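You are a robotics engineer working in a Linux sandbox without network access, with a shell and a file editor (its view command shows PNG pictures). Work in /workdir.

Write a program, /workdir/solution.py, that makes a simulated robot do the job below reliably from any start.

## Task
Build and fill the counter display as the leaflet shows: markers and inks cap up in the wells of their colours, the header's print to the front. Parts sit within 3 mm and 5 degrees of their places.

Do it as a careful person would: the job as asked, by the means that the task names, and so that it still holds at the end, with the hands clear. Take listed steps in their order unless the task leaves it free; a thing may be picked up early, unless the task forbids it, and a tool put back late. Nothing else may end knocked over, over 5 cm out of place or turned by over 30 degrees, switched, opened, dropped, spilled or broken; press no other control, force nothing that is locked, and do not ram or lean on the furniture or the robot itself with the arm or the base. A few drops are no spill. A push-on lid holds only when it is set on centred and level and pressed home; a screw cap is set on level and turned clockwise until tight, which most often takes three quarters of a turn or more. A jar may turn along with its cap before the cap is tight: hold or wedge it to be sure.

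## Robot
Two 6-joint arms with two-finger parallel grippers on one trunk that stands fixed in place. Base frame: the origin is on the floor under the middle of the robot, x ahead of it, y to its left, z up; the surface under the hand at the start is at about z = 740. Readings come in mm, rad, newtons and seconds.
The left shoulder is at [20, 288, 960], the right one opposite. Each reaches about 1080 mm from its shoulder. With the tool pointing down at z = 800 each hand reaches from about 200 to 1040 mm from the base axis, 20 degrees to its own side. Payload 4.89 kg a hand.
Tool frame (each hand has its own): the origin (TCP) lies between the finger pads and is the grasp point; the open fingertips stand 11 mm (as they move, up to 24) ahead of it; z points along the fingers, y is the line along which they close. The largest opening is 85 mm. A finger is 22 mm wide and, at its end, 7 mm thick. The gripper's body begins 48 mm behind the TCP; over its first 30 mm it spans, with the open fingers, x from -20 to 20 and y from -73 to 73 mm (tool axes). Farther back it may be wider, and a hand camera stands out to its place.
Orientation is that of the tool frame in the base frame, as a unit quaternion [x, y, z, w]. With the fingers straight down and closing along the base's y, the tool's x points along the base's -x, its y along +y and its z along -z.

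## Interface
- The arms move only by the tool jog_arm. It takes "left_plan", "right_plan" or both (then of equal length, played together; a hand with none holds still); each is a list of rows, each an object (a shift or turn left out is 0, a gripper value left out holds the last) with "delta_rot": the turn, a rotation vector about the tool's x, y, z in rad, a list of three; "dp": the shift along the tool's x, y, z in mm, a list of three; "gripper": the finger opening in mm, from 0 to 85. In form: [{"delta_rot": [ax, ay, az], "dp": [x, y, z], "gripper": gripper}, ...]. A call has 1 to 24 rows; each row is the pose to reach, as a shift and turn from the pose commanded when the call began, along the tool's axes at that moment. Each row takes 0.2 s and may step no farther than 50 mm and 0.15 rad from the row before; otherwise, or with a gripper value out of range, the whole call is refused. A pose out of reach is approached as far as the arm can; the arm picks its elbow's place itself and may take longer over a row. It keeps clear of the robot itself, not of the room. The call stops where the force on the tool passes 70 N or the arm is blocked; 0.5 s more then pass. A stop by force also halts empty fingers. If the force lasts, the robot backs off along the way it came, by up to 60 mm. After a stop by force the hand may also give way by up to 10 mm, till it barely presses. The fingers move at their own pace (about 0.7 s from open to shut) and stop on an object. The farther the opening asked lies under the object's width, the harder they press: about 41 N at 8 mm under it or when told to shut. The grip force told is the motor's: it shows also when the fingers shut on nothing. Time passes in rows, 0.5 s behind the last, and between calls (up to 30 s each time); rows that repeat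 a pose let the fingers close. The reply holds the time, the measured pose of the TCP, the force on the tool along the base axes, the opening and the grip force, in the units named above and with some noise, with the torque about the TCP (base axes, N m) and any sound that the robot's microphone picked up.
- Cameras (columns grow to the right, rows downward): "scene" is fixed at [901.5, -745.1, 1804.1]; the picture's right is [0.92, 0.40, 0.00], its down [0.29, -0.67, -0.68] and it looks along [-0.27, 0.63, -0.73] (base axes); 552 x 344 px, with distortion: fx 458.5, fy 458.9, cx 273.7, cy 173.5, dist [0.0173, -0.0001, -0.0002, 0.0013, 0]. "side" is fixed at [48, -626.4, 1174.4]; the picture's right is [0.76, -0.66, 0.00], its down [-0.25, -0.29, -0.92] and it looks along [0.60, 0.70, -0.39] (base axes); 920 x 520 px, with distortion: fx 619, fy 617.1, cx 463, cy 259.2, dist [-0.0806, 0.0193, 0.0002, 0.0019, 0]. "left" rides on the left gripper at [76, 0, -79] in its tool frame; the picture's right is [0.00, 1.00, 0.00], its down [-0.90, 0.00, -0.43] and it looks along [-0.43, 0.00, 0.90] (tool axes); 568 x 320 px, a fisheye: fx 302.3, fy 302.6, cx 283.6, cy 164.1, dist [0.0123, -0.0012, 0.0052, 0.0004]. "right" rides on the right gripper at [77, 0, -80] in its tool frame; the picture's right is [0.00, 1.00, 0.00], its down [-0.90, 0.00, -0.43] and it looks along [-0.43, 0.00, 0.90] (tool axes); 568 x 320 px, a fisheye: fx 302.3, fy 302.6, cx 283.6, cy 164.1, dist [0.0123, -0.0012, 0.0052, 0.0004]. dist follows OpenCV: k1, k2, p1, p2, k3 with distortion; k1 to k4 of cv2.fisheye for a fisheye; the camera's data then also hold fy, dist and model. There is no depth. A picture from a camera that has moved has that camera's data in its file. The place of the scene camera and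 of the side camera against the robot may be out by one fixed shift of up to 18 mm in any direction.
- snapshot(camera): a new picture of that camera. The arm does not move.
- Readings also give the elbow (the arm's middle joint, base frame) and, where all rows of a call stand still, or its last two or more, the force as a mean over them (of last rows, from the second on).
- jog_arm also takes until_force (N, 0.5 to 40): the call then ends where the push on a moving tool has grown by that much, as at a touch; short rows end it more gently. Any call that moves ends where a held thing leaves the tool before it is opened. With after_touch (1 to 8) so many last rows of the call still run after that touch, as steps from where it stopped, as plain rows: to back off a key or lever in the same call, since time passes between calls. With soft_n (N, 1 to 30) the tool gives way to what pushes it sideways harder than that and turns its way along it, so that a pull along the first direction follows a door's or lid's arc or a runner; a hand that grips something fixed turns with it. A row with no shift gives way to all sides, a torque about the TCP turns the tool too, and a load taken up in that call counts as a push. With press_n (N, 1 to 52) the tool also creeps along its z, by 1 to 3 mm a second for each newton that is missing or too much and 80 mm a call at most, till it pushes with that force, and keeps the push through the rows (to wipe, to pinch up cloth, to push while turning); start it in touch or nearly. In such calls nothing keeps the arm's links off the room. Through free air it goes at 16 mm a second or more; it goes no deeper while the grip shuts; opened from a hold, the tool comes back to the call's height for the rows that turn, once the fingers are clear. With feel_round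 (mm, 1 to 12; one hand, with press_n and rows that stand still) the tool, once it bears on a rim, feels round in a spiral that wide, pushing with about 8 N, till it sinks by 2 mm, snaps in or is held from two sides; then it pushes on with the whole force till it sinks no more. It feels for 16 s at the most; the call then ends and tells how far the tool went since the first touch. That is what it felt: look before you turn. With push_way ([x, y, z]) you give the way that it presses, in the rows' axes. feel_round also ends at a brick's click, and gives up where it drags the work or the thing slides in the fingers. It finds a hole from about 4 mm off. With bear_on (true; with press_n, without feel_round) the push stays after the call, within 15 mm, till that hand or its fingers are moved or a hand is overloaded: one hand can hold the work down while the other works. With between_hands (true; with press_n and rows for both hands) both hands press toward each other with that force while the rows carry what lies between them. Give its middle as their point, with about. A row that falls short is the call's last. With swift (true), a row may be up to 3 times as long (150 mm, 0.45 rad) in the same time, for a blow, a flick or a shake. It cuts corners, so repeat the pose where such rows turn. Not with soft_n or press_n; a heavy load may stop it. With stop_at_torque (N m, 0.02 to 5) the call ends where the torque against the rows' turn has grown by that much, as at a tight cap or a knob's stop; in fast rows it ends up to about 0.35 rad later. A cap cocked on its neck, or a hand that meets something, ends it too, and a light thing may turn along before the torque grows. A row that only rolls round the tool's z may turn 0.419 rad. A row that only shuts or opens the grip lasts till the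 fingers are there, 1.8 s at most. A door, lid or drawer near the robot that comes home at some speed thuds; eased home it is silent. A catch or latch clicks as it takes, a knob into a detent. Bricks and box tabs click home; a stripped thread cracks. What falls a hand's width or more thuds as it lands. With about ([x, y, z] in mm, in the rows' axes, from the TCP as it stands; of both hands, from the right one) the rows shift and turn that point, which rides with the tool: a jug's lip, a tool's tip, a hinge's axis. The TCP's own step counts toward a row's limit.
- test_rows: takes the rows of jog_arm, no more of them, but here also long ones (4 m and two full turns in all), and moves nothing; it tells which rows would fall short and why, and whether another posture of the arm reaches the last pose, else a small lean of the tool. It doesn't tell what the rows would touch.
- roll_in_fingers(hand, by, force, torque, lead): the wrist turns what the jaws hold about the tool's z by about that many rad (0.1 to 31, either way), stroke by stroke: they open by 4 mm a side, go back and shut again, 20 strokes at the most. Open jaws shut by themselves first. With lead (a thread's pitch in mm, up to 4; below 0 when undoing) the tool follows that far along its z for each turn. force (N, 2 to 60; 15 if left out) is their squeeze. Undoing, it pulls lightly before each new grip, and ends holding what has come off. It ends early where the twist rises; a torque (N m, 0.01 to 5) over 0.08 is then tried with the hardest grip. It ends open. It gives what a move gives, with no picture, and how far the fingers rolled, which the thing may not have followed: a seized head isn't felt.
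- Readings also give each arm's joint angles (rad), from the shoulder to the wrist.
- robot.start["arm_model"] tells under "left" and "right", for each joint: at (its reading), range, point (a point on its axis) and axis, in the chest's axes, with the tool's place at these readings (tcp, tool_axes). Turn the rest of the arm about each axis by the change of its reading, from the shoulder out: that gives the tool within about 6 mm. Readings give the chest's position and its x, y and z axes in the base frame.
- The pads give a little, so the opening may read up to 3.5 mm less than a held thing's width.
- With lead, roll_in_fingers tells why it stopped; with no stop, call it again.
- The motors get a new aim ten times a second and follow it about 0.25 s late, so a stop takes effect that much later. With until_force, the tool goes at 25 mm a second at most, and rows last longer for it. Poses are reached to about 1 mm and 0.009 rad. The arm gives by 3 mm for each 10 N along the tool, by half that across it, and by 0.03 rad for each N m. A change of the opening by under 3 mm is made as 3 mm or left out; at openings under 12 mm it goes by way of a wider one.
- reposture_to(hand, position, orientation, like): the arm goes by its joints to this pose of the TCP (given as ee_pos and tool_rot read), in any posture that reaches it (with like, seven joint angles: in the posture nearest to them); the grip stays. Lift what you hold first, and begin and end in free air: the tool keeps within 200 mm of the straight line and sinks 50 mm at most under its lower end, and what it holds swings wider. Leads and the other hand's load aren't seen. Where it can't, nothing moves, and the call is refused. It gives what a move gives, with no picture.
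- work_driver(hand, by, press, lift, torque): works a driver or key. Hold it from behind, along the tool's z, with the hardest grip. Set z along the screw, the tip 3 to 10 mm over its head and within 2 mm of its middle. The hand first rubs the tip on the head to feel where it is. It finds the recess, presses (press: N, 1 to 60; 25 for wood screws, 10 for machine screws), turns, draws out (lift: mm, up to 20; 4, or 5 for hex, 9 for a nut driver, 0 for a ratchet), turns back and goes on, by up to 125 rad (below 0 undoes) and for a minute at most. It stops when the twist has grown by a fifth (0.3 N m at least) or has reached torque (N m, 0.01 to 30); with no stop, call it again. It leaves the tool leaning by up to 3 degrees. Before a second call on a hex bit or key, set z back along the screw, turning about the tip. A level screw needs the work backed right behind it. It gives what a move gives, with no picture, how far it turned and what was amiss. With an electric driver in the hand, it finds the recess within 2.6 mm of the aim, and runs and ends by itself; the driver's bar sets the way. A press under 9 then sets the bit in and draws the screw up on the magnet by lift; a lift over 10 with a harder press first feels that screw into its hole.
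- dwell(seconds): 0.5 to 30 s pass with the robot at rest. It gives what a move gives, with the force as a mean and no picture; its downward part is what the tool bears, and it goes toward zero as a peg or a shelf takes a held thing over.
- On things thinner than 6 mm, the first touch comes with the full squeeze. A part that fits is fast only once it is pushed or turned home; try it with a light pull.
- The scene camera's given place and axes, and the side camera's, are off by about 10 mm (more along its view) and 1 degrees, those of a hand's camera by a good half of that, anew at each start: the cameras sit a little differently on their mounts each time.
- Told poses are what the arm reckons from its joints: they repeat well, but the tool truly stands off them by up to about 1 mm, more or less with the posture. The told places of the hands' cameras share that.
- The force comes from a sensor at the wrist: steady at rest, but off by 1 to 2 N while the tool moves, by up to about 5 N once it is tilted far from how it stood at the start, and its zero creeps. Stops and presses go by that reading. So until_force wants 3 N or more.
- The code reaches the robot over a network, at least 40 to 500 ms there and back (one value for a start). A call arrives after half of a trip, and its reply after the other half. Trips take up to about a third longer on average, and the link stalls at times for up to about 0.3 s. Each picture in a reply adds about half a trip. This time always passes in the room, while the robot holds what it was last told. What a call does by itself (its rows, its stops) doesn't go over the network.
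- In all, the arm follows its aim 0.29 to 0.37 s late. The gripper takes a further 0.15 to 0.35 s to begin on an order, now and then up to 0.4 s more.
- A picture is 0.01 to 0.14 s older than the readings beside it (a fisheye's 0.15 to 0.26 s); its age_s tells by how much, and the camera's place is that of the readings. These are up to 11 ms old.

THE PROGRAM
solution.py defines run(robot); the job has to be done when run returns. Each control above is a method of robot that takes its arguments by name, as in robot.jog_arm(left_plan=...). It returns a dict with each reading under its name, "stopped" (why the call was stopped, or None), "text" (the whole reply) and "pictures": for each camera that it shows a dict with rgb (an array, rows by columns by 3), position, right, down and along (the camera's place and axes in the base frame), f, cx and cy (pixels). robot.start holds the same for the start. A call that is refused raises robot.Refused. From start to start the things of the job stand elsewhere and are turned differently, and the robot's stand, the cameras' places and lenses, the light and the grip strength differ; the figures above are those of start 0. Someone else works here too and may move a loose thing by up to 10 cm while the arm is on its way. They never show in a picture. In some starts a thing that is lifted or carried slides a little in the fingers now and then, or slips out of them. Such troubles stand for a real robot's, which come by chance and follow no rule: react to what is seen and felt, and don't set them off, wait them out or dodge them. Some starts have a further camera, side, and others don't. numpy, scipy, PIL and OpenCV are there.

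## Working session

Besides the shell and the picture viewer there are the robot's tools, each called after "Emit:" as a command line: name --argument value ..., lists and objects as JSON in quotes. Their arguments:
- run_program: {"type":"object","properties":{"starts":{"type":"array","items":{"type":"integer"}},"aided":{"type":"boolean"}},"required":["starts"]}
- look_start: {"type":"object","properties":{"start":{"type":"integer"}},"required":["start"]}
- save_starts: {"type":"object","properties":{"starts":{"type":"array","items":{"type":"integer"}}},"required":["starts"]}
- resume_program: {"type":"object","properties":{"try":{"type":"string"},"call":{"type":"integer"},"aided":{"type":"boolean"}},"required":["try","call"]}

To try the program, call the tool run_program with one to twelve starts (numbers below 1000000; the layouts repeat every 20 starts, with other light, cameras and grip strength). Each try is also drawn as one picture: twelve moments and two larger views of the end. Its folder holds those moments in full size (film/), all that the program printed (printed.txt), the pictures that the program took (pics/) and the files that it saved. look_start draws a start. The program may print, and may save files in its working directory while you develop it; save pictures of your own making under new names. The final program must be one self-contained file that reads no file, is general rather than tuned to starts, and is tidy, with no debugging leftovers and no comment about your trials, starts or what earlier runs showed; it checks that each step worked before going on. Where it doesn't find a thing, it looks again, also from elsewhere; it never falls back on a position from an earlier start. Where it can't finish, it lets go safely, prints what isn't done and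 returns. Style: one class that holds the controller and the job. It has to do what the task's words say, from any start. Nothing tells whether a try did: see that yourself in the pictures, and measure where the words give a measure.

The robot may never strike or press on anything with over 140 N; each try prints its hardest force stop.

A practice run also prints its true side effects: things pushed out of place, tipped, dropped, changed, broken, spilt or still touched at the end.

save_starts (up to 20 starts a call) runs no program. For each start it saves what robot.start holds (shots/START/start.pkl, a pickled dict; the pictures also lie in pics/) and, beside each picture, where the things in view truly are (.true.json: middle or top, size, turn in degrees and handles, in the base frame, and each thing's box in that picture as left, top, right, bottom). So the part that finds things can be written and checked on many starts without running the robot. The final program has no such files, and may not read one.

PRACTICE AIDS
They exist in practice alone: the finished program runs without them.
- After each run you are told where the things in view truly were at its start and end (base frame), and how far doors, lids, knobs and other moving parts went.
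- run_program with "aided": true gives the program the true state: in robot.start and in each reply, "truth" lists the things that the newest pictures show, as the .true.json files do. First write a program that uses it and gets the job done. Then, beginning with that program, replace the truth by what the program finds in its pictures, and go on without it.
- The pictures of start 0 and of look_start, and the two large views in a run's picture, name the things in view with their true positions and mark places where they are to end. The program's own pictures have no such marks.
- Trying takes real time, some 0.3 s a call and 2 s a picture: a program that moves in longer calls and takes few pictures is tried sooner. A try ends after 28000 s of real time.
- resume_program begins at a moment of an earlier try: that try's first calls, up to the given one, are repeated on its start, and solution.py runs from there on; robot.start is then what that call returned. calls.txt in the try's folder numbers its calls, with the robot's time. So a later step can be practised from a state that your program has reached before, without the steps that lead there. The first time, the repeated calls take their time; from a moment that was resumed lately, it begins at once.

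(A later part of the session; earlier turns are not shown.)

```bash
cd /workdir && cat src/a_head.py src/b_vision.py
```

```text
"""Builds and fills the marker counter display.

The leaflet's order is: two cheeks, the bridge, six markers, three inks, the header.
Every part has a small solid model. Parts are found by their colours in the hand cameras'
pictures, and their poses are then fitted to the edges seen there. A held part and the base
are fitted in the same picture before the part is lowered until it touches.
Lengths are in mm and angles in degrees, but for rotation vectors.
"""
from itertools import product
from types import SimpleNamespace as Record

import cv2
import numpy as np
from scipy.optimize import least_squares
from scipy.spatial import ConvexHull
from scipy.spatial.transform import Rotation

SIDE = dict(left=1, right=-1)
OTHER = dict(left="right", right="left")
UP = np.array([0.0, 0.0, 1.0])
DOWN = np.diag([-1.0, 1.0, -1.0, 1.0])
TABLE_Z = 740.0
SAFE_Z = TABLE_Z + 300

# The display, in the frame of its base; its front is toward -y.
BASE_TOP = 24.0
WELL_FLOOR = 6.0
BRIDGE_SEAT = 72.0
MARKER_WELLS = dict(black=-85, blue=-51, green=-17, orange=17, red=51, purple=85)
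INK_WELLS = dict(black=-60, blue=0, red=60)

# Weights of red, green and blue whose sum is higher inside a thing of that colour.
CONTRAST = dict(
    white=(0.34, 0.33, 0.33), black=(-0.34, -0.33, -0.33), teal=(-1, 0.5, 0.5),
    red=(1, -0.5, -0.5), green=(-0.5, 1, -0.5), blue=(-0.8, -0.2, 1),
    orange=(0.8, 0.2, -1), purple=(0.4, -1, 0.6))
# Middle and half width of each colour's hue.
HUES = dict(teal=(187, 13), red=(1, 12), green=(138, 16), blue=(214, 14),
            orange=(27, 10), purple=(279, 24))


# ---------------------------------------------------------------- poses

def frame(position=(0, 0, 0), yaw=0.0, pitch=0.0, roll=0.0):
    """The 4 x 4 pose at a position, turned about z, then y, then x."""
    pose = np.eye(4)
    pose[:3, :3] = Rotation.from_euler("ZYX", [yaw, pitch, roll], degrees=True).as_matrix()
    pose[:3, 3] = position
    return pose


def twist(step):
    """The pose given by a shift and a rotation vector (rad)."""
    pose = np.eye(4)
    pose[:3, :3] = Rotation.from_rotvec(step[3:]).as_matrix()
    pose[:3, 3] = step[:3]
    return pose


def untwist(pose):
    return np.r_[pose[:3, 3], Rotation.from_matrix(pose[:3, :3]).as_rotvec()]


def inverse(pose):
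    back = np.eye(4)
    back[:3, :3] = pose[:3, :3].T
    back[:3, 3] = -pose[:3, :3].T @ pose[:3, 3]
    return back


def apply(pose, points):
    return np.asarray(points, float) @ pose[:3, :3].T + pose[:3, 3]


def raised(pose, rise):
    pose = pose.copy()
    pose[2, 3] += rise
    return pose


def at_height(pose, height):
    return raised(pose, height - pose[2, 3])


def unit(vectors):
    return vectors / (np.linalg.norm(vectors, axis=-1, keepdims=True) + 1e-12)


def angle(a, b):
    return np.degrees(np.arccos(np.clip(unit(a) @ unit(b), -1, 1)))


def wrap(degrees):
    return (degrees + 180) % 360 - 180


def yaw_of(pose):
    return np.degrees(np.arctan2(pose[1, 0], pose[0, 0]))


def spun(part, pose, direction):
    """A round part's pose, turned about its axis until its y lies along a direction."""
    x, y = direction @ pose[:3, :2]
    return pose @ frame(yaw=np.degrees(np.arctan2(-x, y))) if part.round else pose


def spread(shift, turn):
    """Standard deviations of a pose: three shifts and three turns."""
    return np.r_[shift, np.radians(turn)]


# ---------------------------------------------------------------- models

def outline(half_x, half_y=None):
    """Corners of a rectangle, or of a circle if only a radius is given."""
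    if half_y is None:
        turns = np.linspace(0, 2 * np.pi, 24, endpoint=False)
        return 1.006 * half_x * np.c_[np.cos(turns), np.sin(turns)]
    return np.array([(1, 1), (-1, 1), (-1, -1), (1, -1)]) * [half_x, half_y]


def solid(colour, *sections, at=(0, 0)):
    """A convex solid through level sections (z, radius) or (z, half x, half y)."""
    return hull_of(colour, np.vstack([np.c_[outline(*size) + at, np.full(len(outline(*size)), z)]
                                      for z, *size in sections]))


def hull_of(colour, corners):
    hull = ConvexHull(corners)
    middle = (corners.min(0) + corners.max(0)) / 2
    return Record(colour=colour, corners=corners, facets=corners[hull.simplices], middle=middle,
                  planes=np.unique(hull.equations.round(5), axis=0),
                  radius=np.linalg.norm(corners - middle, axis=1).max())


def mark(colour, place, *size, hole=False):
    """A printed patch of a colour, or a hole in that colour, on the face z = 0 of place."""
    flat = outline(*size)
    return Record(colour=colour, hole=hole, facing=place[:3, 2],
                  corners=apply(place, np.c_[flat, np.zeros(len(flat))]))


def distance(piece, points):
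    """How far points lie outside a solid (a lower bound); below zero inside it."""
    return (points @ piece.planes[:, :3].T + piece.planes[:, 3]).max(-1)


def skin(solids):
    """The corners of solids, and points some 8 mm apart along their edges."""
    facets = np.vstack([piece.facets for piece in solids])
    points = np.linspace(facets, np.roll(facets, 1, axis=1), 24).reshape(-1, 3)
    sparse = points[np.unique(points // 8, axis=0, return_index=True)[1]]
    return np.vstack([sparse] + [piece.corners for piece in solids])


def probes(solids, colour):
    """Points inside the solids of a colour, and points in a shell around all solids."""
    corners = np.vstack([piece.corners for piece in solids])
    cloud = np.random.default_rng(0).uniform(corners.min(0) - 9, corners.max(0) + 9, (4000, 3))
    gaps = np.array([distance(piece, cloud) for piece in solids])
    inside = gaps[[piece.colour == colour for piece in solids]].min(0) < -1
    return cloud[inside][:64], cloud[abs(gaps.min(0) - 7) < 2][:64]


def hand_model(opening):
    """The gripper's body, the wrist, the camera and then the fingers, in the tool frame."""
    tip = 24 - 13 * (opening / 85) ** 2.5
    solids = [solid(None, (-78, 20, 48), (-48, 20, 48)),
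              solid(None, (-142, 44), (-78, 44)),
              solid(None, (-290, 60), (-142, 52)),
              solid(None, (-115, 28, 24), (-70, 28, 24), at=(70, 0))]
    pad = [(11.5, y, tip + z) for y, z in ((0, 0), (7.5, 0), (0, -38), (11, -38))]
    link = [(12, 0, tip - 36), (12, 13, tip - 36), (20, 31, tip - 47), (20, 31, -66), (20, 0, -66)]
    for side, profile in product((-1, 1), (pad, link)):
        solids.append(hull_of(None, np.array([(x * k, side * (opening / 2 + y), z)
                                              for (x, y, z), k in product(profile, (-1, 1))])))
    return solids


def base_model():
    marks = [mark(c, frame((x, 10, BASE_TOP)), 14.4) for c, x in MARKER_WELLS.items()]
    marks += [mark(c, frame((x, -40, BASE_TOP)), 20.4) for c, x in INK_WELLS.items()]
    marks += [mark("white", frame((x, 10, BASE_TOP)), 3.25, 25.3, hole=True) for x in (-114, 114)]
    marks += [mark("white", frame((0, 56, BASE_TOP)), 80.4, 2.3, hole=True)]
    return Record(solids=[solid("white", (0, 130, 70), (BASE_TOP, 130, 70))], marks=marks,
                  pose=None, hidden=0)


def part_model(name, colour, solids, goal, marks=(), coloured=None, **facts):
    """A part, with its origin in the middle of its foot and its goal in the base's frame.

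    hand: the hand on whose side it is laid out; rest: its foot's height over the table there;
    holder: half sizes and height of what it stands in; lying: its pose when it has fallen over;
    spins: the turns about its z that leave it the same; depth: how far it goes into its place;
    grip: height, yaws and favoured pitch of the tool on it; width, opening: of that grip.
    """
    return Record(name=name, colour=colour, solids=solids, marks=marks, goal=goal, skin=skin(solids),
                  coloured=coloured or solids, probes=probes(coloured or solids, colour), pose=None,
                  seen=None, hidden=0, block=None, placed=False, round=len(facts["spins"]) > 2, **facts)


def cheek_model(name, x):
    solids = [solid("teal", (0, 23.8, 1.8), (3, 25, 3), (66, 25, 3)),
              solid("teal", (66, 14, 3), (73.6, 14, 3), (78, 12, 1.5))]
    return part_model(name, "teal", solids, frame((x, 10, WELL_FLOOR), 90), kind="cheek",
                      hand="left", rest=4, holder=(45, 25, 22), lying=frame((0, 0, 3), roll=90),
                      spins=(0, 180), depth=18, grip=(56, (90,), -10), width=50, opening=64)


def bridge_model():
    marks = [mark("teal", frame((x, 0, 6)), 10, hole=True) for x in MARKER_WELLS.values()]
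    marks += [mark("teal", frame((x, 0, 6)), 3.7, 14.7, hole=True) for x in (-114, 114)]
    solids = [solid("teal", (0, 128, 24), (6, 128, 24))]
    return part_model("bridge", "teal", solids, frame((0, 10, BRIDGE_SEAT)), marks, kind="bridge",
                      hand="left", rest=16, holder=(90, 20, 5), lying=None,
                      spins=(0, 180), depth=12, grip=(12, (0,), 0), width=48, opening=64)


def marker_model(colour, x):
    solids = [solid(colour, (0, 8.1), (3, 9.1), (91.3, 9.1)),
              solid("white", (91.3, 9.1), (97.3, 9.1)),
              solid(colour, (97.3, 9.3), (130, 8.7), (134.7, 7.4))]
    return part_model(f"{colour} marker", colour, solids, frame((x, 10, WELL_FLOOR)), kind="marker",
                      hand="right", rest=4, holder=(35, 35, 36), lying=frame((0, 0, 9.2), pitch=90),
                      spins=range(0, 360, 15), depth=72, grip=(116, (0,), 0), width=18.6, opening=34)


def ink_model(colour, x):
    solids = [solid(colour, (0, 14.2), (3, 15), (20.4, 15)),
              solid("white", (20.4, 15.2), (42.3, 15.2)),
              solid(colour, (42.3, 15), (45.4, 15), (52.4, 8.9)),
              solid(colour, (52.4, 8.9), (66, 8.9))]
    return part_model(f"{colour} ink", colour, solids, frame((x, -40, WELL_FLOOR)), kind="ink",
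                      hand="right", rest=4, holder=(40, 40, 12), lying=frame((0, 0, 15), pitch=90),
                      spins=range(0, 360, 5), depth=18, grip=(52, (0,), -15), width=30, opening=46)


def header_model():
    marks = [mark("teal", frame((0, -2, 174.5), roll=90), 85.2, 19.9)]
    marks += [mark(colour, frame(((i - 2.5) * 31.5, -2, 144.6), roll=90), 15.75, 6.6)
              for i, colour in enumerate(MARKER_WELLS)]
    solids = [solid("white", (0, 78, 1), (3, 80, 2), (18, 80, 2)),
              solid("white", (18, 100, 2), (167.5, 100, 2), (194.5, 91.6, 2), (200, 84.4, 2))]
    banner = [solid("teal", (154.6, 85, 2), (194.4, 85, 2))]
    return part_model("header", "teal", solids, frame((0, 56, WELL_FLOOR)), marks, banner, kind="header",
                      hand="left", rest=4, holder=(85, 25, 22), lying=None,
                      spins=(0,), depth=18, grip=(182, (0, 180), 0), width=4, opening=25)


class DisplayBuilder:
    """Sees, plans and moves. A step that goes wrong raises RuntimeError and is tried again."""

    def __init__(self, robot):
        self.robot = robot
        self.state = robot.start
        self.base = base_model()
        self.parts = [cheek_model("first cheek", -114), cheek_model("second cheek", 114), bridge_model(),
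                      *(marker_model(*well) for well in MARKER_WELLS.items()),
                      *(ink_model(*well) for well in INK_WELLS.items()), header_model()]
        self.camera = {hand: inverse(self.tool(hand)) @ self.told_pose(robot.start["pictures"][hand])
                       for hand in SIDE}
        self.mount = {hand: np.eye(4) for hand in SIDE}
        self.tint = {}
        self.wide_views = []
        self.leaflet = None
        self.load = None

    # ------------------------------------------------------------ pictures

    @staticmethod
    def told_pose(picture):
        axes = Rotation.from_matrix(np.array([picture[k] for k in ("right", "down", "along")]).T)
        return twist(np.r_[picture["position"], axes.as_rotvec()])

    def snapshot(self, hand):
        """A hand camera's picture with its corrected pose and what hides parts of it."""
        picture = self.robot.snapshot(camera=hand)["pictures"][hand]
        told, rgb = self.told_pose(picture), picture["rgb"].astype(np.float32) / 255
        fingers = [(piece, self.tool(hand)) for piece in hand_model(self.opening(hand))[4:]]
        return Record(hand=hand, told=told, pose=told @ self.mount[hand], rgb=rgb, masks={},
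                      light=cv2.GaussianBlur(rgb ** 2.2, (0, 0), 0.6), lens=np.array(picture["dist"]),
                      focal=np.array([picture["f"], picture["fy"]]),
                      centre=np.array([picture["cx"], picture["cy"]]),
                      fingers=fingers, other_hand=self.hand_solids(OTHER[hand]))

    @staticmethod
    def project(view, points, pose=None):
        seen = apply(inverse(view.pose if pose is None else pose), points)
        radius = np.hypot(seen[..., 0], seen[..., 1]) + 1e-9
        theta = np.minimum(np.arctan2(radius, seen[..., 2]), 1.4)
        bent = theta * np.polyval(np.r_[view.lens[::-1], 1], theta ** 2)
        return seen[..., :2] * (bent / radius)[..., None] * view.focal + view.centre

    @staticmethod
    def in_picture(view, pixels, border=0):
        height, width = view.rgb.shape[:2]
        return ((pixels >= border) & (pixels <= np.array([width, height]) - 1 - border)).all(-1)

    @staticmethod
    def sample(image, pixels):
        pixels = pixels.astype(np.float32)
        return cv2.remap(image, pixels[..., 0], pixels[..., 1], cv2.INTER_LINEAR,
                         borderMode=cv2.BORDER_REPLICATE)

    @staticmethod
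    def entry(piece, pose, eye, points, grown=0.0):
        """Where the rays from eye enter a solid: 1 is at their points, inf a miss."""
        back = inverse(pose)
        start = apply(back, eye)
        rays = apply(back, points) - start
        hit = np.full(len(points), np.inf)
        middle = piece.middle - start
        near = middle @ middle - (unit(rays) @ middle) ** 2 < (piece.radius + grown) ** 2
        if near.any():
            outside = piece.planes[:, :3] @ start + piece.planes[:, 3] - grown
            rate = rays[near] @ piece.planes[:, :3].T + 1e-12
            reach = -outside / rate
            first = np.where(rate < 0, reach, 0).max(1)
            last = np.where(rate > 0, reach, np.inf).min(1)
            hit[near] = np.where((first < last) & (last > 0), first, np.inf)
        return hit

    def scenery(self, but):
        """The solids, with their poses, of all known things but one."""
        return [(piece, body.pose) for body in [self.base] + self.parts
                if body is not but and body.pose is not None for piece in body.solids]

    # ------------------------------------------------------------ fitting to edges

    @staticmethod
    def loops(body, eye):
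        """The silhouettes of a body's solids and the outlines of the marks that face the eye."""
        for index, piece in enumerate(body.solids):
            rays = piece.corners - eye
            ahead = unit(unit(rays).mean(0))
< truncated lines 337-386 >
...ints)
        along = unit(self.project(view, points + 0.2 * tangents) - pixels)
        normals = np.c_[along[:, 1], -along[:, 0]]
        normals *= np.sign(((self.project(view, points + outward) - pixels) * normals).sum(1))[:, None]
        steps = np.arange(-reach - 1, reach + 1.1, 0.5)
        line = pixels[:, None] + steps[None, :, None] * normals[:, None]
        light = sum(self.sample(view.light, line + k * along[:, None]) for k in (-1, 0, 1)) / 3
        weights = np.array([CONTRAST[c] for c in colours], np.float32)[:, None]
        seen = (light + 1e-4) ** (1 / 2.2)
        fall = ((seen[:, :-2] - seen[:, 2:]) * weights).sum(-1)
        steep = np.linalg.norm(light[:, :-2] - light[:, 2:], axis=-1)
        peak = (steep[:, 1:-1] >= steep[:, :-2]) & (steep[:, 1:-1] > steep[:, 2:])
        merit = np.where(peak & (fall[:, 1:-1] > 0.018), np.sqrt(abs(fall[:, 1:-1])), 0)
        merit *= np.exp(-0.5 * (steps[2:-2] / reach) ** 2)
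        best, rows = merit.argmax(1) + 1, np.arange(len(points))
        before, top, after = (steep[rows, best + k] for k in (-1, 0, 1))
        offset = steps[best + 1] + 0.25 * (before - after) / np.minimum(before - 2 * top + after, -1e-9)
        return normals, pixels + normals * offset[:, None], merit.max(1) > 0

    def fit(self, body, views, start, sigma, axes=None, reaches=(7, 4, 2.5, 2)):
        """Fits a body's pose to the edges in the views.

        sigma says how far it may stray from start, in the frame axes (its own if None).
        The result tells the share of the contour that lies on edges, and their count.
        """
        axes = start if axes is None else axes
        local, step = inverse(axes) @ start, np.zeros(6)
        result = failure = Record(pose=start, share=0.0, count=0, merit=0.0)
        for reach in reaches:
            matches, total = [], 0
            for view in views:
                points, tangents, outward, colours = self.contour(body, result.pose, view)
                total += len(points)
                if len(points):
                    turn = result.pose[:3, :3].T
                    normals, edges, found = self.match_edges(
                        view, apply(result.pose, points), tangents @ turn, outward @ turn, colours, reach)
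                    matches.append((view, points[found], normals[found], edges[found]))
            if sum(len(match[1]) for match in matches) < max(12, total / 4):
                return failure

            def misses(trial):
                pose = axes @ twist(trial) @ local
                return np.concatenate([((self.project(v, apply(pose, p)) - e) * n).sum(1)
                                       for v, p, n, e in matches])

            miss = misses(step)
            slope = np.array([(misses(step + n) - miss) / n.sum() for n in np.diag([0.1] * 3 + [0.001] * 3)]).T
            change = np.zeros(6)
            for scale in np.geomspace(reach / 2, max(0.4, reach / 6), 6):
                weight = 1 / (1 + ((miss + slope @ change) / scale) ** 2) / (2.5 * scale) ** 2
                system = slope.T @ (slope * weight[:, None]) + np.diag(sigma ** -2.0)
                change = -np.linalg.solve(system, slope.T @ (weight * miss) + step / sigma ** 2)
            step = step + change
            count = int((abs(misses(step)) < 0.9).sum())
            result = Record(pose=axes @ twist(step) @ local, share=count / total, count=count,
                            merit=count / total * np.sqrt(count))
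        return result

    def best_fit(self, body, views, starts, sigma, axes=None):
        """The best of the fits from several starts; None unless the edges and the colour bear it out."""
        fits = [self.fit(body, views, start, sigma, axes if axes is not None else frame(start[:3, 3]))
                for start in starts]
        fits = [fit for fit in fits if fit.share > 0.42 and fit.count > 18 and self.has_colour(body, views, fit.pose)]
        return max(fits, key=lambda fit: fit.merit, default=None)

    # ------------------------------------------------------------ finding parts by colour

    def mask(self, view, colour):
        """How much each pixel is of a colour; -1 where the fingers hide it."""
        if colour not in view.masks:
            hue, saturation, value = cv2.split(cv2.cvtColor(view.rgb / self.tint[view.hand], cv2.COLOR_RGB2HSV))
            if colour == "black":
                mask = (value < 0.66 * np.percentile(value, 60)) & (saturation * value < 0.07)
            elif colour == "white":
                mask = cv2.morphologyEx(value * (1 - saturation), cv2.MORPH_CLOSE, np.ones((5, 5)))
            else:
                middle, width = HUES[colour]
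                mask = (abs(wrap(hue - middle)) < width) & (saturation > 0.25)
            mask = cv2.GaussianBlur(mask.astype(np.float32), (0, 0), 0.8)
            self.cover(mask, view, view.fingers, -1)
            mask[[0, -1]] = mask[:, [0, -1]] = -1
            view.masks[colour] = mask
        return view.masks[colour]

    def cover(self, mask, view, solids, value):
        """Sets a mask to a value where solids, given with their poses, show in a view."""
        for piece, place in solids:
            points = np.linspace(piece.facets, np.roll(piece.facets, 1, axis=1), 5).reshape(-1, 3)
            pixels = self.project(view, apply(place, points + 1.5 * np.sign(points - piece.middle)))
            if self.in_picture(view, pixels).any():
                cv2.fillConvexPoly(mask, cv2.convexHull(pixels.round().astype(np.int32)), value)

    def unexplained(self, view, part):
        """A copy of a view in which other known parts of a part's colour don't count as that colour."""
        mask = self.mask(view, part.colour).copy()
        self.cover(mask, view, [(piece, other.pose) for other in self.parts for piece in other.coloured
                                if other is not part and other.pose is not None and piece.colour == part.colour], 0)
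        return Record(**{**vars(view), "masks": {part.colour: mask}})

    def shown(self, view, colour, points):
        mask = self.mask(view, colour)
        pixels = np.clip(self.project(view, points) + 0.5, 0, np.array(mask.shape[::-1]) - 1).astype(int)
        return mask[pixels[..., 1], pixels[..., 0]]

    def has_colour(self, body, views, pose):
        """Whether a part's colour shows where a pose puts it. A white thing passes."""
        if body.solids[0].colour == "white":
            return True
        points = apply(pose, body.probes[0])
        values = np.concatenate([self.shown(view, body.colour, points[points[:, 2] > body.hidden]) for view in views])
        return values[values >= 0].sum() > 0.15 * (values >= 0).sum()

    def filled(self, views, colour, points):
        """How well the views agree that a colour is at these points, from 0 to 1."""
        values = np.array([self.shown(view, colour, points) for view in views])
        return (np.maximum(values, 0).sum(0) / np.maximum((values >= 0).sum(0), min(2, len(views)))) ** 2

    def guesses(self, part, views, stance):
        """The poses in a stance (a pose over the origin) that best explain the part's colour."""
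        core, shell = (apply(stance, points) for points in part.probes)
        middle = core.mean(0) * [1, 1, 0]
        core, shell = (points[points[:, 2] > part.hidden] - middle for points in (core, shell))
        yaws = np.arange(0, 360, 360 if part.round and stance[2, 2] > 0.9 else 6)
        spots = np.stack(np.meshgrid(np.arange(130, 900, 4.0), np.arange(-680, 680, 4.0), 0), -1).reshape(-1, 3)
        nearest = core[np.argsort(np.linalg.norm(core[:, :2], axis=1))[:3]]
        rough = self.filled(views, part.colour, spots[:, None] + nearest).mean(1)
        spots = spots[np.argsort(-rough)[:min(150000 // len(yaws), (rough > 0.1).sum())]]
        scores = np.zeros((len(spots), len(yaws)))
        for k, yaw in enumerate(yaws):
            inside, around = (self.filled(views, part.colour, spots[:, None] + apply(frame(yaw=yaw), points))
                              for points in (core[:32], shell[:32]))
            scores[:, k] = inside.mean(1) - around.mean(1)
        found = []
        while len(found) < 20 and scores.size and scores.max() > 0.08:
            spot, k = np.unravel_index(scores.argmax(), scores.shape)
            found.append(frame(spots[spot], yaws[k]) @ frame(-middle) @ stance)
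            scores[np.ix_(np.linalg.norm(spots - spots[spot], axis=1) < 14, abs(wrap(yaws - yaws[k])) < 40)] = 0
        if part.kind == "header":
            found += [pose @ frame(yaw=180) for pose in found]
        return [pose for pose in found
                if self.clearance(apply(pose, part.probes[0]), self.scenery(part), 0) > -3]

    def search(self, part, views, anywhere):
        """Looks for a part in its holder and, with anywhere, also standing or lying elsewhere."""
        views = [self.unexplained(view, part) for view in views]
        half_x, half_y, height = part.holder
        part.hidden = TABLE_Z + height
        starts = self.guesses(part, views, frame((0, 0, TABLE_Z + part.rest)))
        found = held = self.best_fit(part, views, starts, spread((4, 4, 0.6), (1, 1, 5)))
        if anywhere and not (held and held.share > 0.72):
            part.hidden = 0
            stances = [np.eye(4)] + ([] if part.lying is None else [part.lying])
            for stance, lift in product(stances, (2, 13, 24, 35)):
                starts = self.guesses(part, views, raised(stance, TABLE_Z + lift))
                loose = self.best_fit(part, views, starts, spread((4, 4, 4), (6, 6, 6)))
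                if loose and (not found or loose.merit > found.merit * (1.15 if found is held else 1)):
                    found = loose
        if found is None or found.merit < 4.2:
            return False
        part.pose, part.seen = found.pose, found.pose[:3, 3]
        if found is held:
            part.hidden = TABLE_Z + height
            part.block = solid(None, (0, half_x, half_y), (height, half_x, half_y)), at_height(found.pose, TABLE_Z)
        return True

    def leaflet_block(self, views):
        """The wedge that the leaflet's stand takes up, and its pose; None if no such white face shows."""
        def on_face(across, heights):
            return [(x, 0.53 * z, z) for x, z in product(across, heights)]

        across, heights = np.linspace(-195, 195, 12), (20, 60, 100, 140)
        within = on_face(across, (7,)) + on_face((-202, 202), heights)
        without = on_face(across, (-7,)) + on_face((-218, 218), heights)
        xs = np.arange(self.base.pose[0, 3] + 60, 1000, 6)
        spots = np.stack(np.meshgrid(xs, np.arange(-450, 450, 8), TABLE_Z), -1).reshape(-1, 1, 3)
        best, pose = 0.04, None
        for yaw in range(-126, -53, 3):
            inside, outside = (np.array([self.shown(view, "white", spots + apply(frame(yaw=yaw), points))
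                                         for view in views]) for points in (within, without))
            score = np.where((inside >= 0) & (outside >= 0), np.clip(inside - outside, -0.15, 0.15), 0).mean((0, 2))
            if score.max() > best:
                best, pose = score.max(), frame(spots[score.argmax(), 0], yaw)
        corners = on_face((-215, 215), (0, 265)) + list(product((-215, 215), (195,), (0, 265)))
        return None if pose is None else (hull_of(None, np.array(corners)), pose)

    # ------------------------------------------------------------ finding the base

    def table_plan(self, view, xs, ys):
        """A view as seen from straight above, at the height of the base's top, and its median colour."""
        grid = np.stack([*np.meshgrid(xs, ys), np.full((len(ys), len(xs)), TABLE_Z + BASE_TOP)], -1)
        pixels = self.project(view, grid)
        plan, shown = self.sample(cv2.GaussianBlur(view.rgb, (0, 0), 1), pixels), self.in_picture(view, pixels)
        grey = np.median(plan[shown], axis=0)
        return np.where(shown[..., None], plan / grey, 1), grey

    def base_guesses(self, view):
        """Poses at which the base's top correlates best with a view."""
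        cell, half = 2.5, 64
        xs, ys = np.arange(100, 900, cell), np.arange(-560, 560, cell)
        plan, grey = self.table_plan(view, xs, ys)
        self.tint.setdefault(view.hand, grey / grey.mean())
        paints = dict(white=(0.6, 0.6, 0.6), black=(0.35, 0.35, 0.35), blue=(0.4, 0.9, 1.5),
                      green=(0.5, 1.25, 0.7), orange=(1.6, 1.1, 0.5), red=(1.5, 0.5, 0.5),
                      purple=(0.85, 0.5, 1.1))
        fine = np.ones((8 * half, 8 * half, 3), np.float32)

        def paint(corners, colour):
            spots = np.round(corners[:, :2] * 4 / cell + 4 * half - 0.5).astype(np.int32)
            cv2.fillConvexPoly(fine, spots, colour)

        paint(outline(130, 70), (1.6, 1.6, 1.6))
        for patch in self.base.marks:
            paint(patch.corners, paints[patch.colour])
            if not patch.hole:
                paint(0.72 * patch.corners + 0.28 * patch.corners.mean(0), (0.7, 0.7, 0.7))

        def features(image):
            image = cv2.GaussianBlur(image.astype(np.float32), (0, 0), 1)
            level = image.mean(-1, keepdims=True)
            image = level + 2.5 * (image - level)
            return image - cv2.GaussianBlur(image, (0, 0), 8)

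        pattern = features(cv2.resize(fine, (2 * half, 2 * half), interpolation=cv2.INTER_AREA))
        plan = features(plan)
        guesses = []
        for yaw in range(0, 360, 5):
            turn = cv2.getRotationMatrix2D((half - 0.5, half - 0.5), -yaw, 1)
            score = cv2.matchTemplate(plan, cv2.warpAffine(pattern, turn, pattern.shape[:2]), cv2.TM_CCORR)
            _, best, _, (col, row) = cv2.minMaxLoc(score)
            guesses.append((best, xs[col] + (half - 0.5) * cell, ys[row] + (half - 0.5) * cell, yaw))
        return [frame((x, y, TABLE_Z), yaw) for _, x, y, yaw in sorted(guesses, reverse=True)[:4]]

    def solve_mount(self, sightings):
        """A camera's true place on its hand, from the base's poses fitted in several views.

        Returns the correction, the base's pose and the worst view's miss in pixels.
        """
        spots = np.array(list(product((-110, 0, 110), (-50, 50), (BASE_TOP,))))
        seen = [self.project(view, apply(pose, spots)) for view, pose in sightings]
        first = sightings[0][1]
        flat = frame((*first[:2, 3], TABLE_Z), yaw_of(first))

        def misses(x):
            points = apply(flat @ twist(x[6:]), spots)
            return np.array([self.project(view, points, view.told @ twist(x[:6])) - pixels
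                             for (view, _), pixels in zip(sightings, seen)])

        sigma = np.r_[spread((10, 10, 15), (1, 1, 1)), spread((99, 99, 1), (0.05, 0.05, 99))]
        x = least_squares(lambda x: np.r_[misses(x).ravel() / 0.7, x / sigma], np.zeros(12), x_scale=sigma).x
        worst = np.sqrt((misses(x) ** 2).sum(-1).mean(-1)).max()
        return twist(x[:6]), flat @ twist(x[6:]), worst
```

```bash
cd /workdir && cat src/c_motion.py
```

```text
    # ------------------------------------------------------------ moving

    def tool(self, hand):
        turn = Rotation.from_quat(self.state[f"{hand}_tool_rot"]).as_rotvec()
        return twist(np.r_[self.state[f"{hand}_ee_pos"], turn])

    def opening(self, hand):
        return self.state[f"{hand}_opening"]

    def hand_solids(self, hand):
        return [(piece, self.tool(hand)) for piece in hand_model(self.opening(hand))]

    @staticmethod
    def middle_yaw(hand, pose):
        """The tool's yaw at which the last joint is in the middle of its range."""
        arm = apply(pose, (0, 0, -240))[:2] - (60, 420 * SIDE[hand])
        return np.degrees(np.arctan2(arm[1], arm[0]) + SIDE[hand] * np.arcsin(min(1, 134 / np.linalg.norm(arm))))

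    def coordinates(self, hand, pose):
        """Position, yaw, pitch and roll of a tool pose, with the yaw that the wrist can reach."""
        yaw, pitch, roll = Rotation.from_matrix((pose @ DOWN)[:3, :3]).as_euler("ZYX", degrees=True)
        middle = self.middle_yaw(hand, pose)
        return np.r_[pose[:3, 3], middle + wrap(yaw - middle), pitch, roll]

    def path(self, hand, start, end, step, turn):
        """Tool poses on the straight way from start to end, at most a step and a turn apart."""
        first, last = self.coordinates(hand, start), self.coordinates(hand, end)
        count = int(max(np.linalg.norm((last - first)[:3]) / step, abs(last - first)[3:].sum() / turn)) + 1
        return [frame(x[:3], *x[3:]) @ DOWN for x in np.linspace(first, last, count + 1)[1:]]

    def rows(self, hand, poses):
        steps = [untwist(inverse(self.tool(hand)) @ pose) for pose in poses]
        return [dict(dp=step[:3].tolist(), delta_rot=step[3:].tolist()) for step in steps]

    def reachable(self, hand, pose):
        """Whether the arm can come over a pose from where it is, and down to it."""
        start, height = self.tool(hand), max(SAFE_Z, pose[2, 3])
        over = at_height(start, max(height, start[2, 3]))
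        poses = [over, *self.path(hand, over, at_height(pose, height), 300, 60), pose]
        return "every row is in reach" in self.robot.test_rows(**{f"{hand}_plan": self.rows(hand, poses)})["text"]

    def jog(self, hand, rows, **options):
        """Runs rows, and notices if a held part has gone."""
        self.state = self.robot.jog_arm(**{f"{hand}_plan": rows}, **options)
        load = self.load
        if load:
            load.part.pose = self.tool(load.hand) @ load.in_hand
            if self.opening(load.hand) < load.opening - 2.5:
                load.part.seen, load.part.pose, self.load = load.part.pose[:3, 3], None, None
                raise RuntimeError("it slipped out of the fingers")

    def set_fingers(self, hand, opening):
        if abs(self.opening(hand) - opening) > 2:
            self.jog(hand, [dict(gripper=opening)])
            self.jog(hand, [dict(gripper=opening)])

    def move(self, hand, target, step=45, touch=None):
        """Moves straight to a pose. With touch (N) it stops at a contact and tells if there was one."""
        poses = self.path(hand, self.tool(hand), target, step, 8)
        while poses:
            now, poses = poses[:20], poses[20:]
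            self.jog(hand, self.rows(hand, now + now[-1:]), **(dict(until_force=touch) if touch else {}))
            if self.state["stopped"] and touch:
                return True
            if self.state["stopped"] or np.linalg.norm((self.tool(hand) - now[-1])[:3, 3]) > 8:
                raise RuntimeError(f"the {hand} arm fell short ({self.state['stopped'] or 'out of reach'})")
        return False

    def line_up(self, hand, target, point=(0, 0, 0)):
        """Moves sideways until a point of the tool frame is over where the target pose has it."""
        for _ in range(4):
            now = self.tool(hand)
            miss = np.linalg.norm((apply(now, point) - apply(target, point))[:2])
            if miss < 0.5 and np.linalg.norm(untwist(inverse(now) @ target)[3:]) < 0.012:
                break
            self.move(hand, at_height(target, now[2, 3]), step=15)

    def obstacles(self, hand, part):
        """The solids that a hand which handles a part has to keep off."""
        blocks = [other.block for other in self.parts] + [self.leaflet]
        return self.scenery(part) + [block for block in blocks if block] + self.hand_solids(OTHER[hand])

    @staticmethod
    def clearance(points, obstacles, enough):
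        """The least gap between points and the table or the obstacles, but at most enough."""
        least = min(enough, points[:, 2].min() - TABLE_Z)
        for piece, pose in obstacles:
            near = np.linalg.norm(points - apply(pose, piece.middle), axis=1) < piece.radius + enough
            if near.any():
                least = min(least, distance(piece, apply(inverse(pose), points[near])).min())
        return least

    def travel(self, hand, target):
        """Goes up and across to above a pose, just high enough to clear everything known."""
        start, body = self.tool(hand), skin(hand_model(self.opening(hand)))[::3]
        part = self.load.part if self.load and self.load.hand == hand else None
        if part:
            body = np.vstack([body, apply(self.load.in_hand, part.skin)])
        lowest = max(start[2, 3], target[2, 3])
        start, end = at_height(start, lowest), at_height(target, lowest)
        swept = np.vstack([apply(pose, body) for pose in [start] + self.path(hand, start, end, 20, 8)])
        obstacles = self.obstacles(hand, part)
        for rise in range(0, 330, 15):
            if self.clearance(swept + rise * UP, obstacles, 30) >= 30:
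                break
        else:
            raise RuntimeError(f"the {hand} hand has no free way")
        if lowest + rise > self.tool(hand)[2, 3] + 2:
            self.move(hand, raised(start, rise), step=30)
        self.move(hand, raised(end, rise))

    def park(self, hand):
        """Takes a hand out of the way, high on its own side."""
        target = frame((380, 430 * SIDE[hand], SAFE_Z + 40)) @ DOWN
        if np.linalg.norm((self.tool(hand) - target)[:2, 3]) > 10:
            self.travel(hand, target)

    def look(self, hand, spot, yaw, pitch, away):
        """A view of a spot from a safe height, or None if the hand can't get there."""
        pose = frame(spot, yaw, pitch) @ DOWN
        eye, along = self.camera[hand][:3, 3], self.camera[hand][:3, 2]
        pose[:3, 3] -= pose[:3, :3] @ (eye + away * along)
        along = pose[:3, :3] @ along
        pose[:3, 3] += along * max(0, SAFE_Z - pose[2, 3]) / along[2]
        body = apply(pose, skin(hand_model(85)))
        if self.clearance(body, self.hand_solids(OTHER[hand]), 70) < 70 or not self.reachable(hand, pose):
            return None
        self.travel(hand, pose)
        if self.tool(hand)[2, 3] > pose[2, 3] + 3:
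            self.move(hand, pose)
        self.set_fingers(hand, 85)
        return self.snapshot(hand)
```

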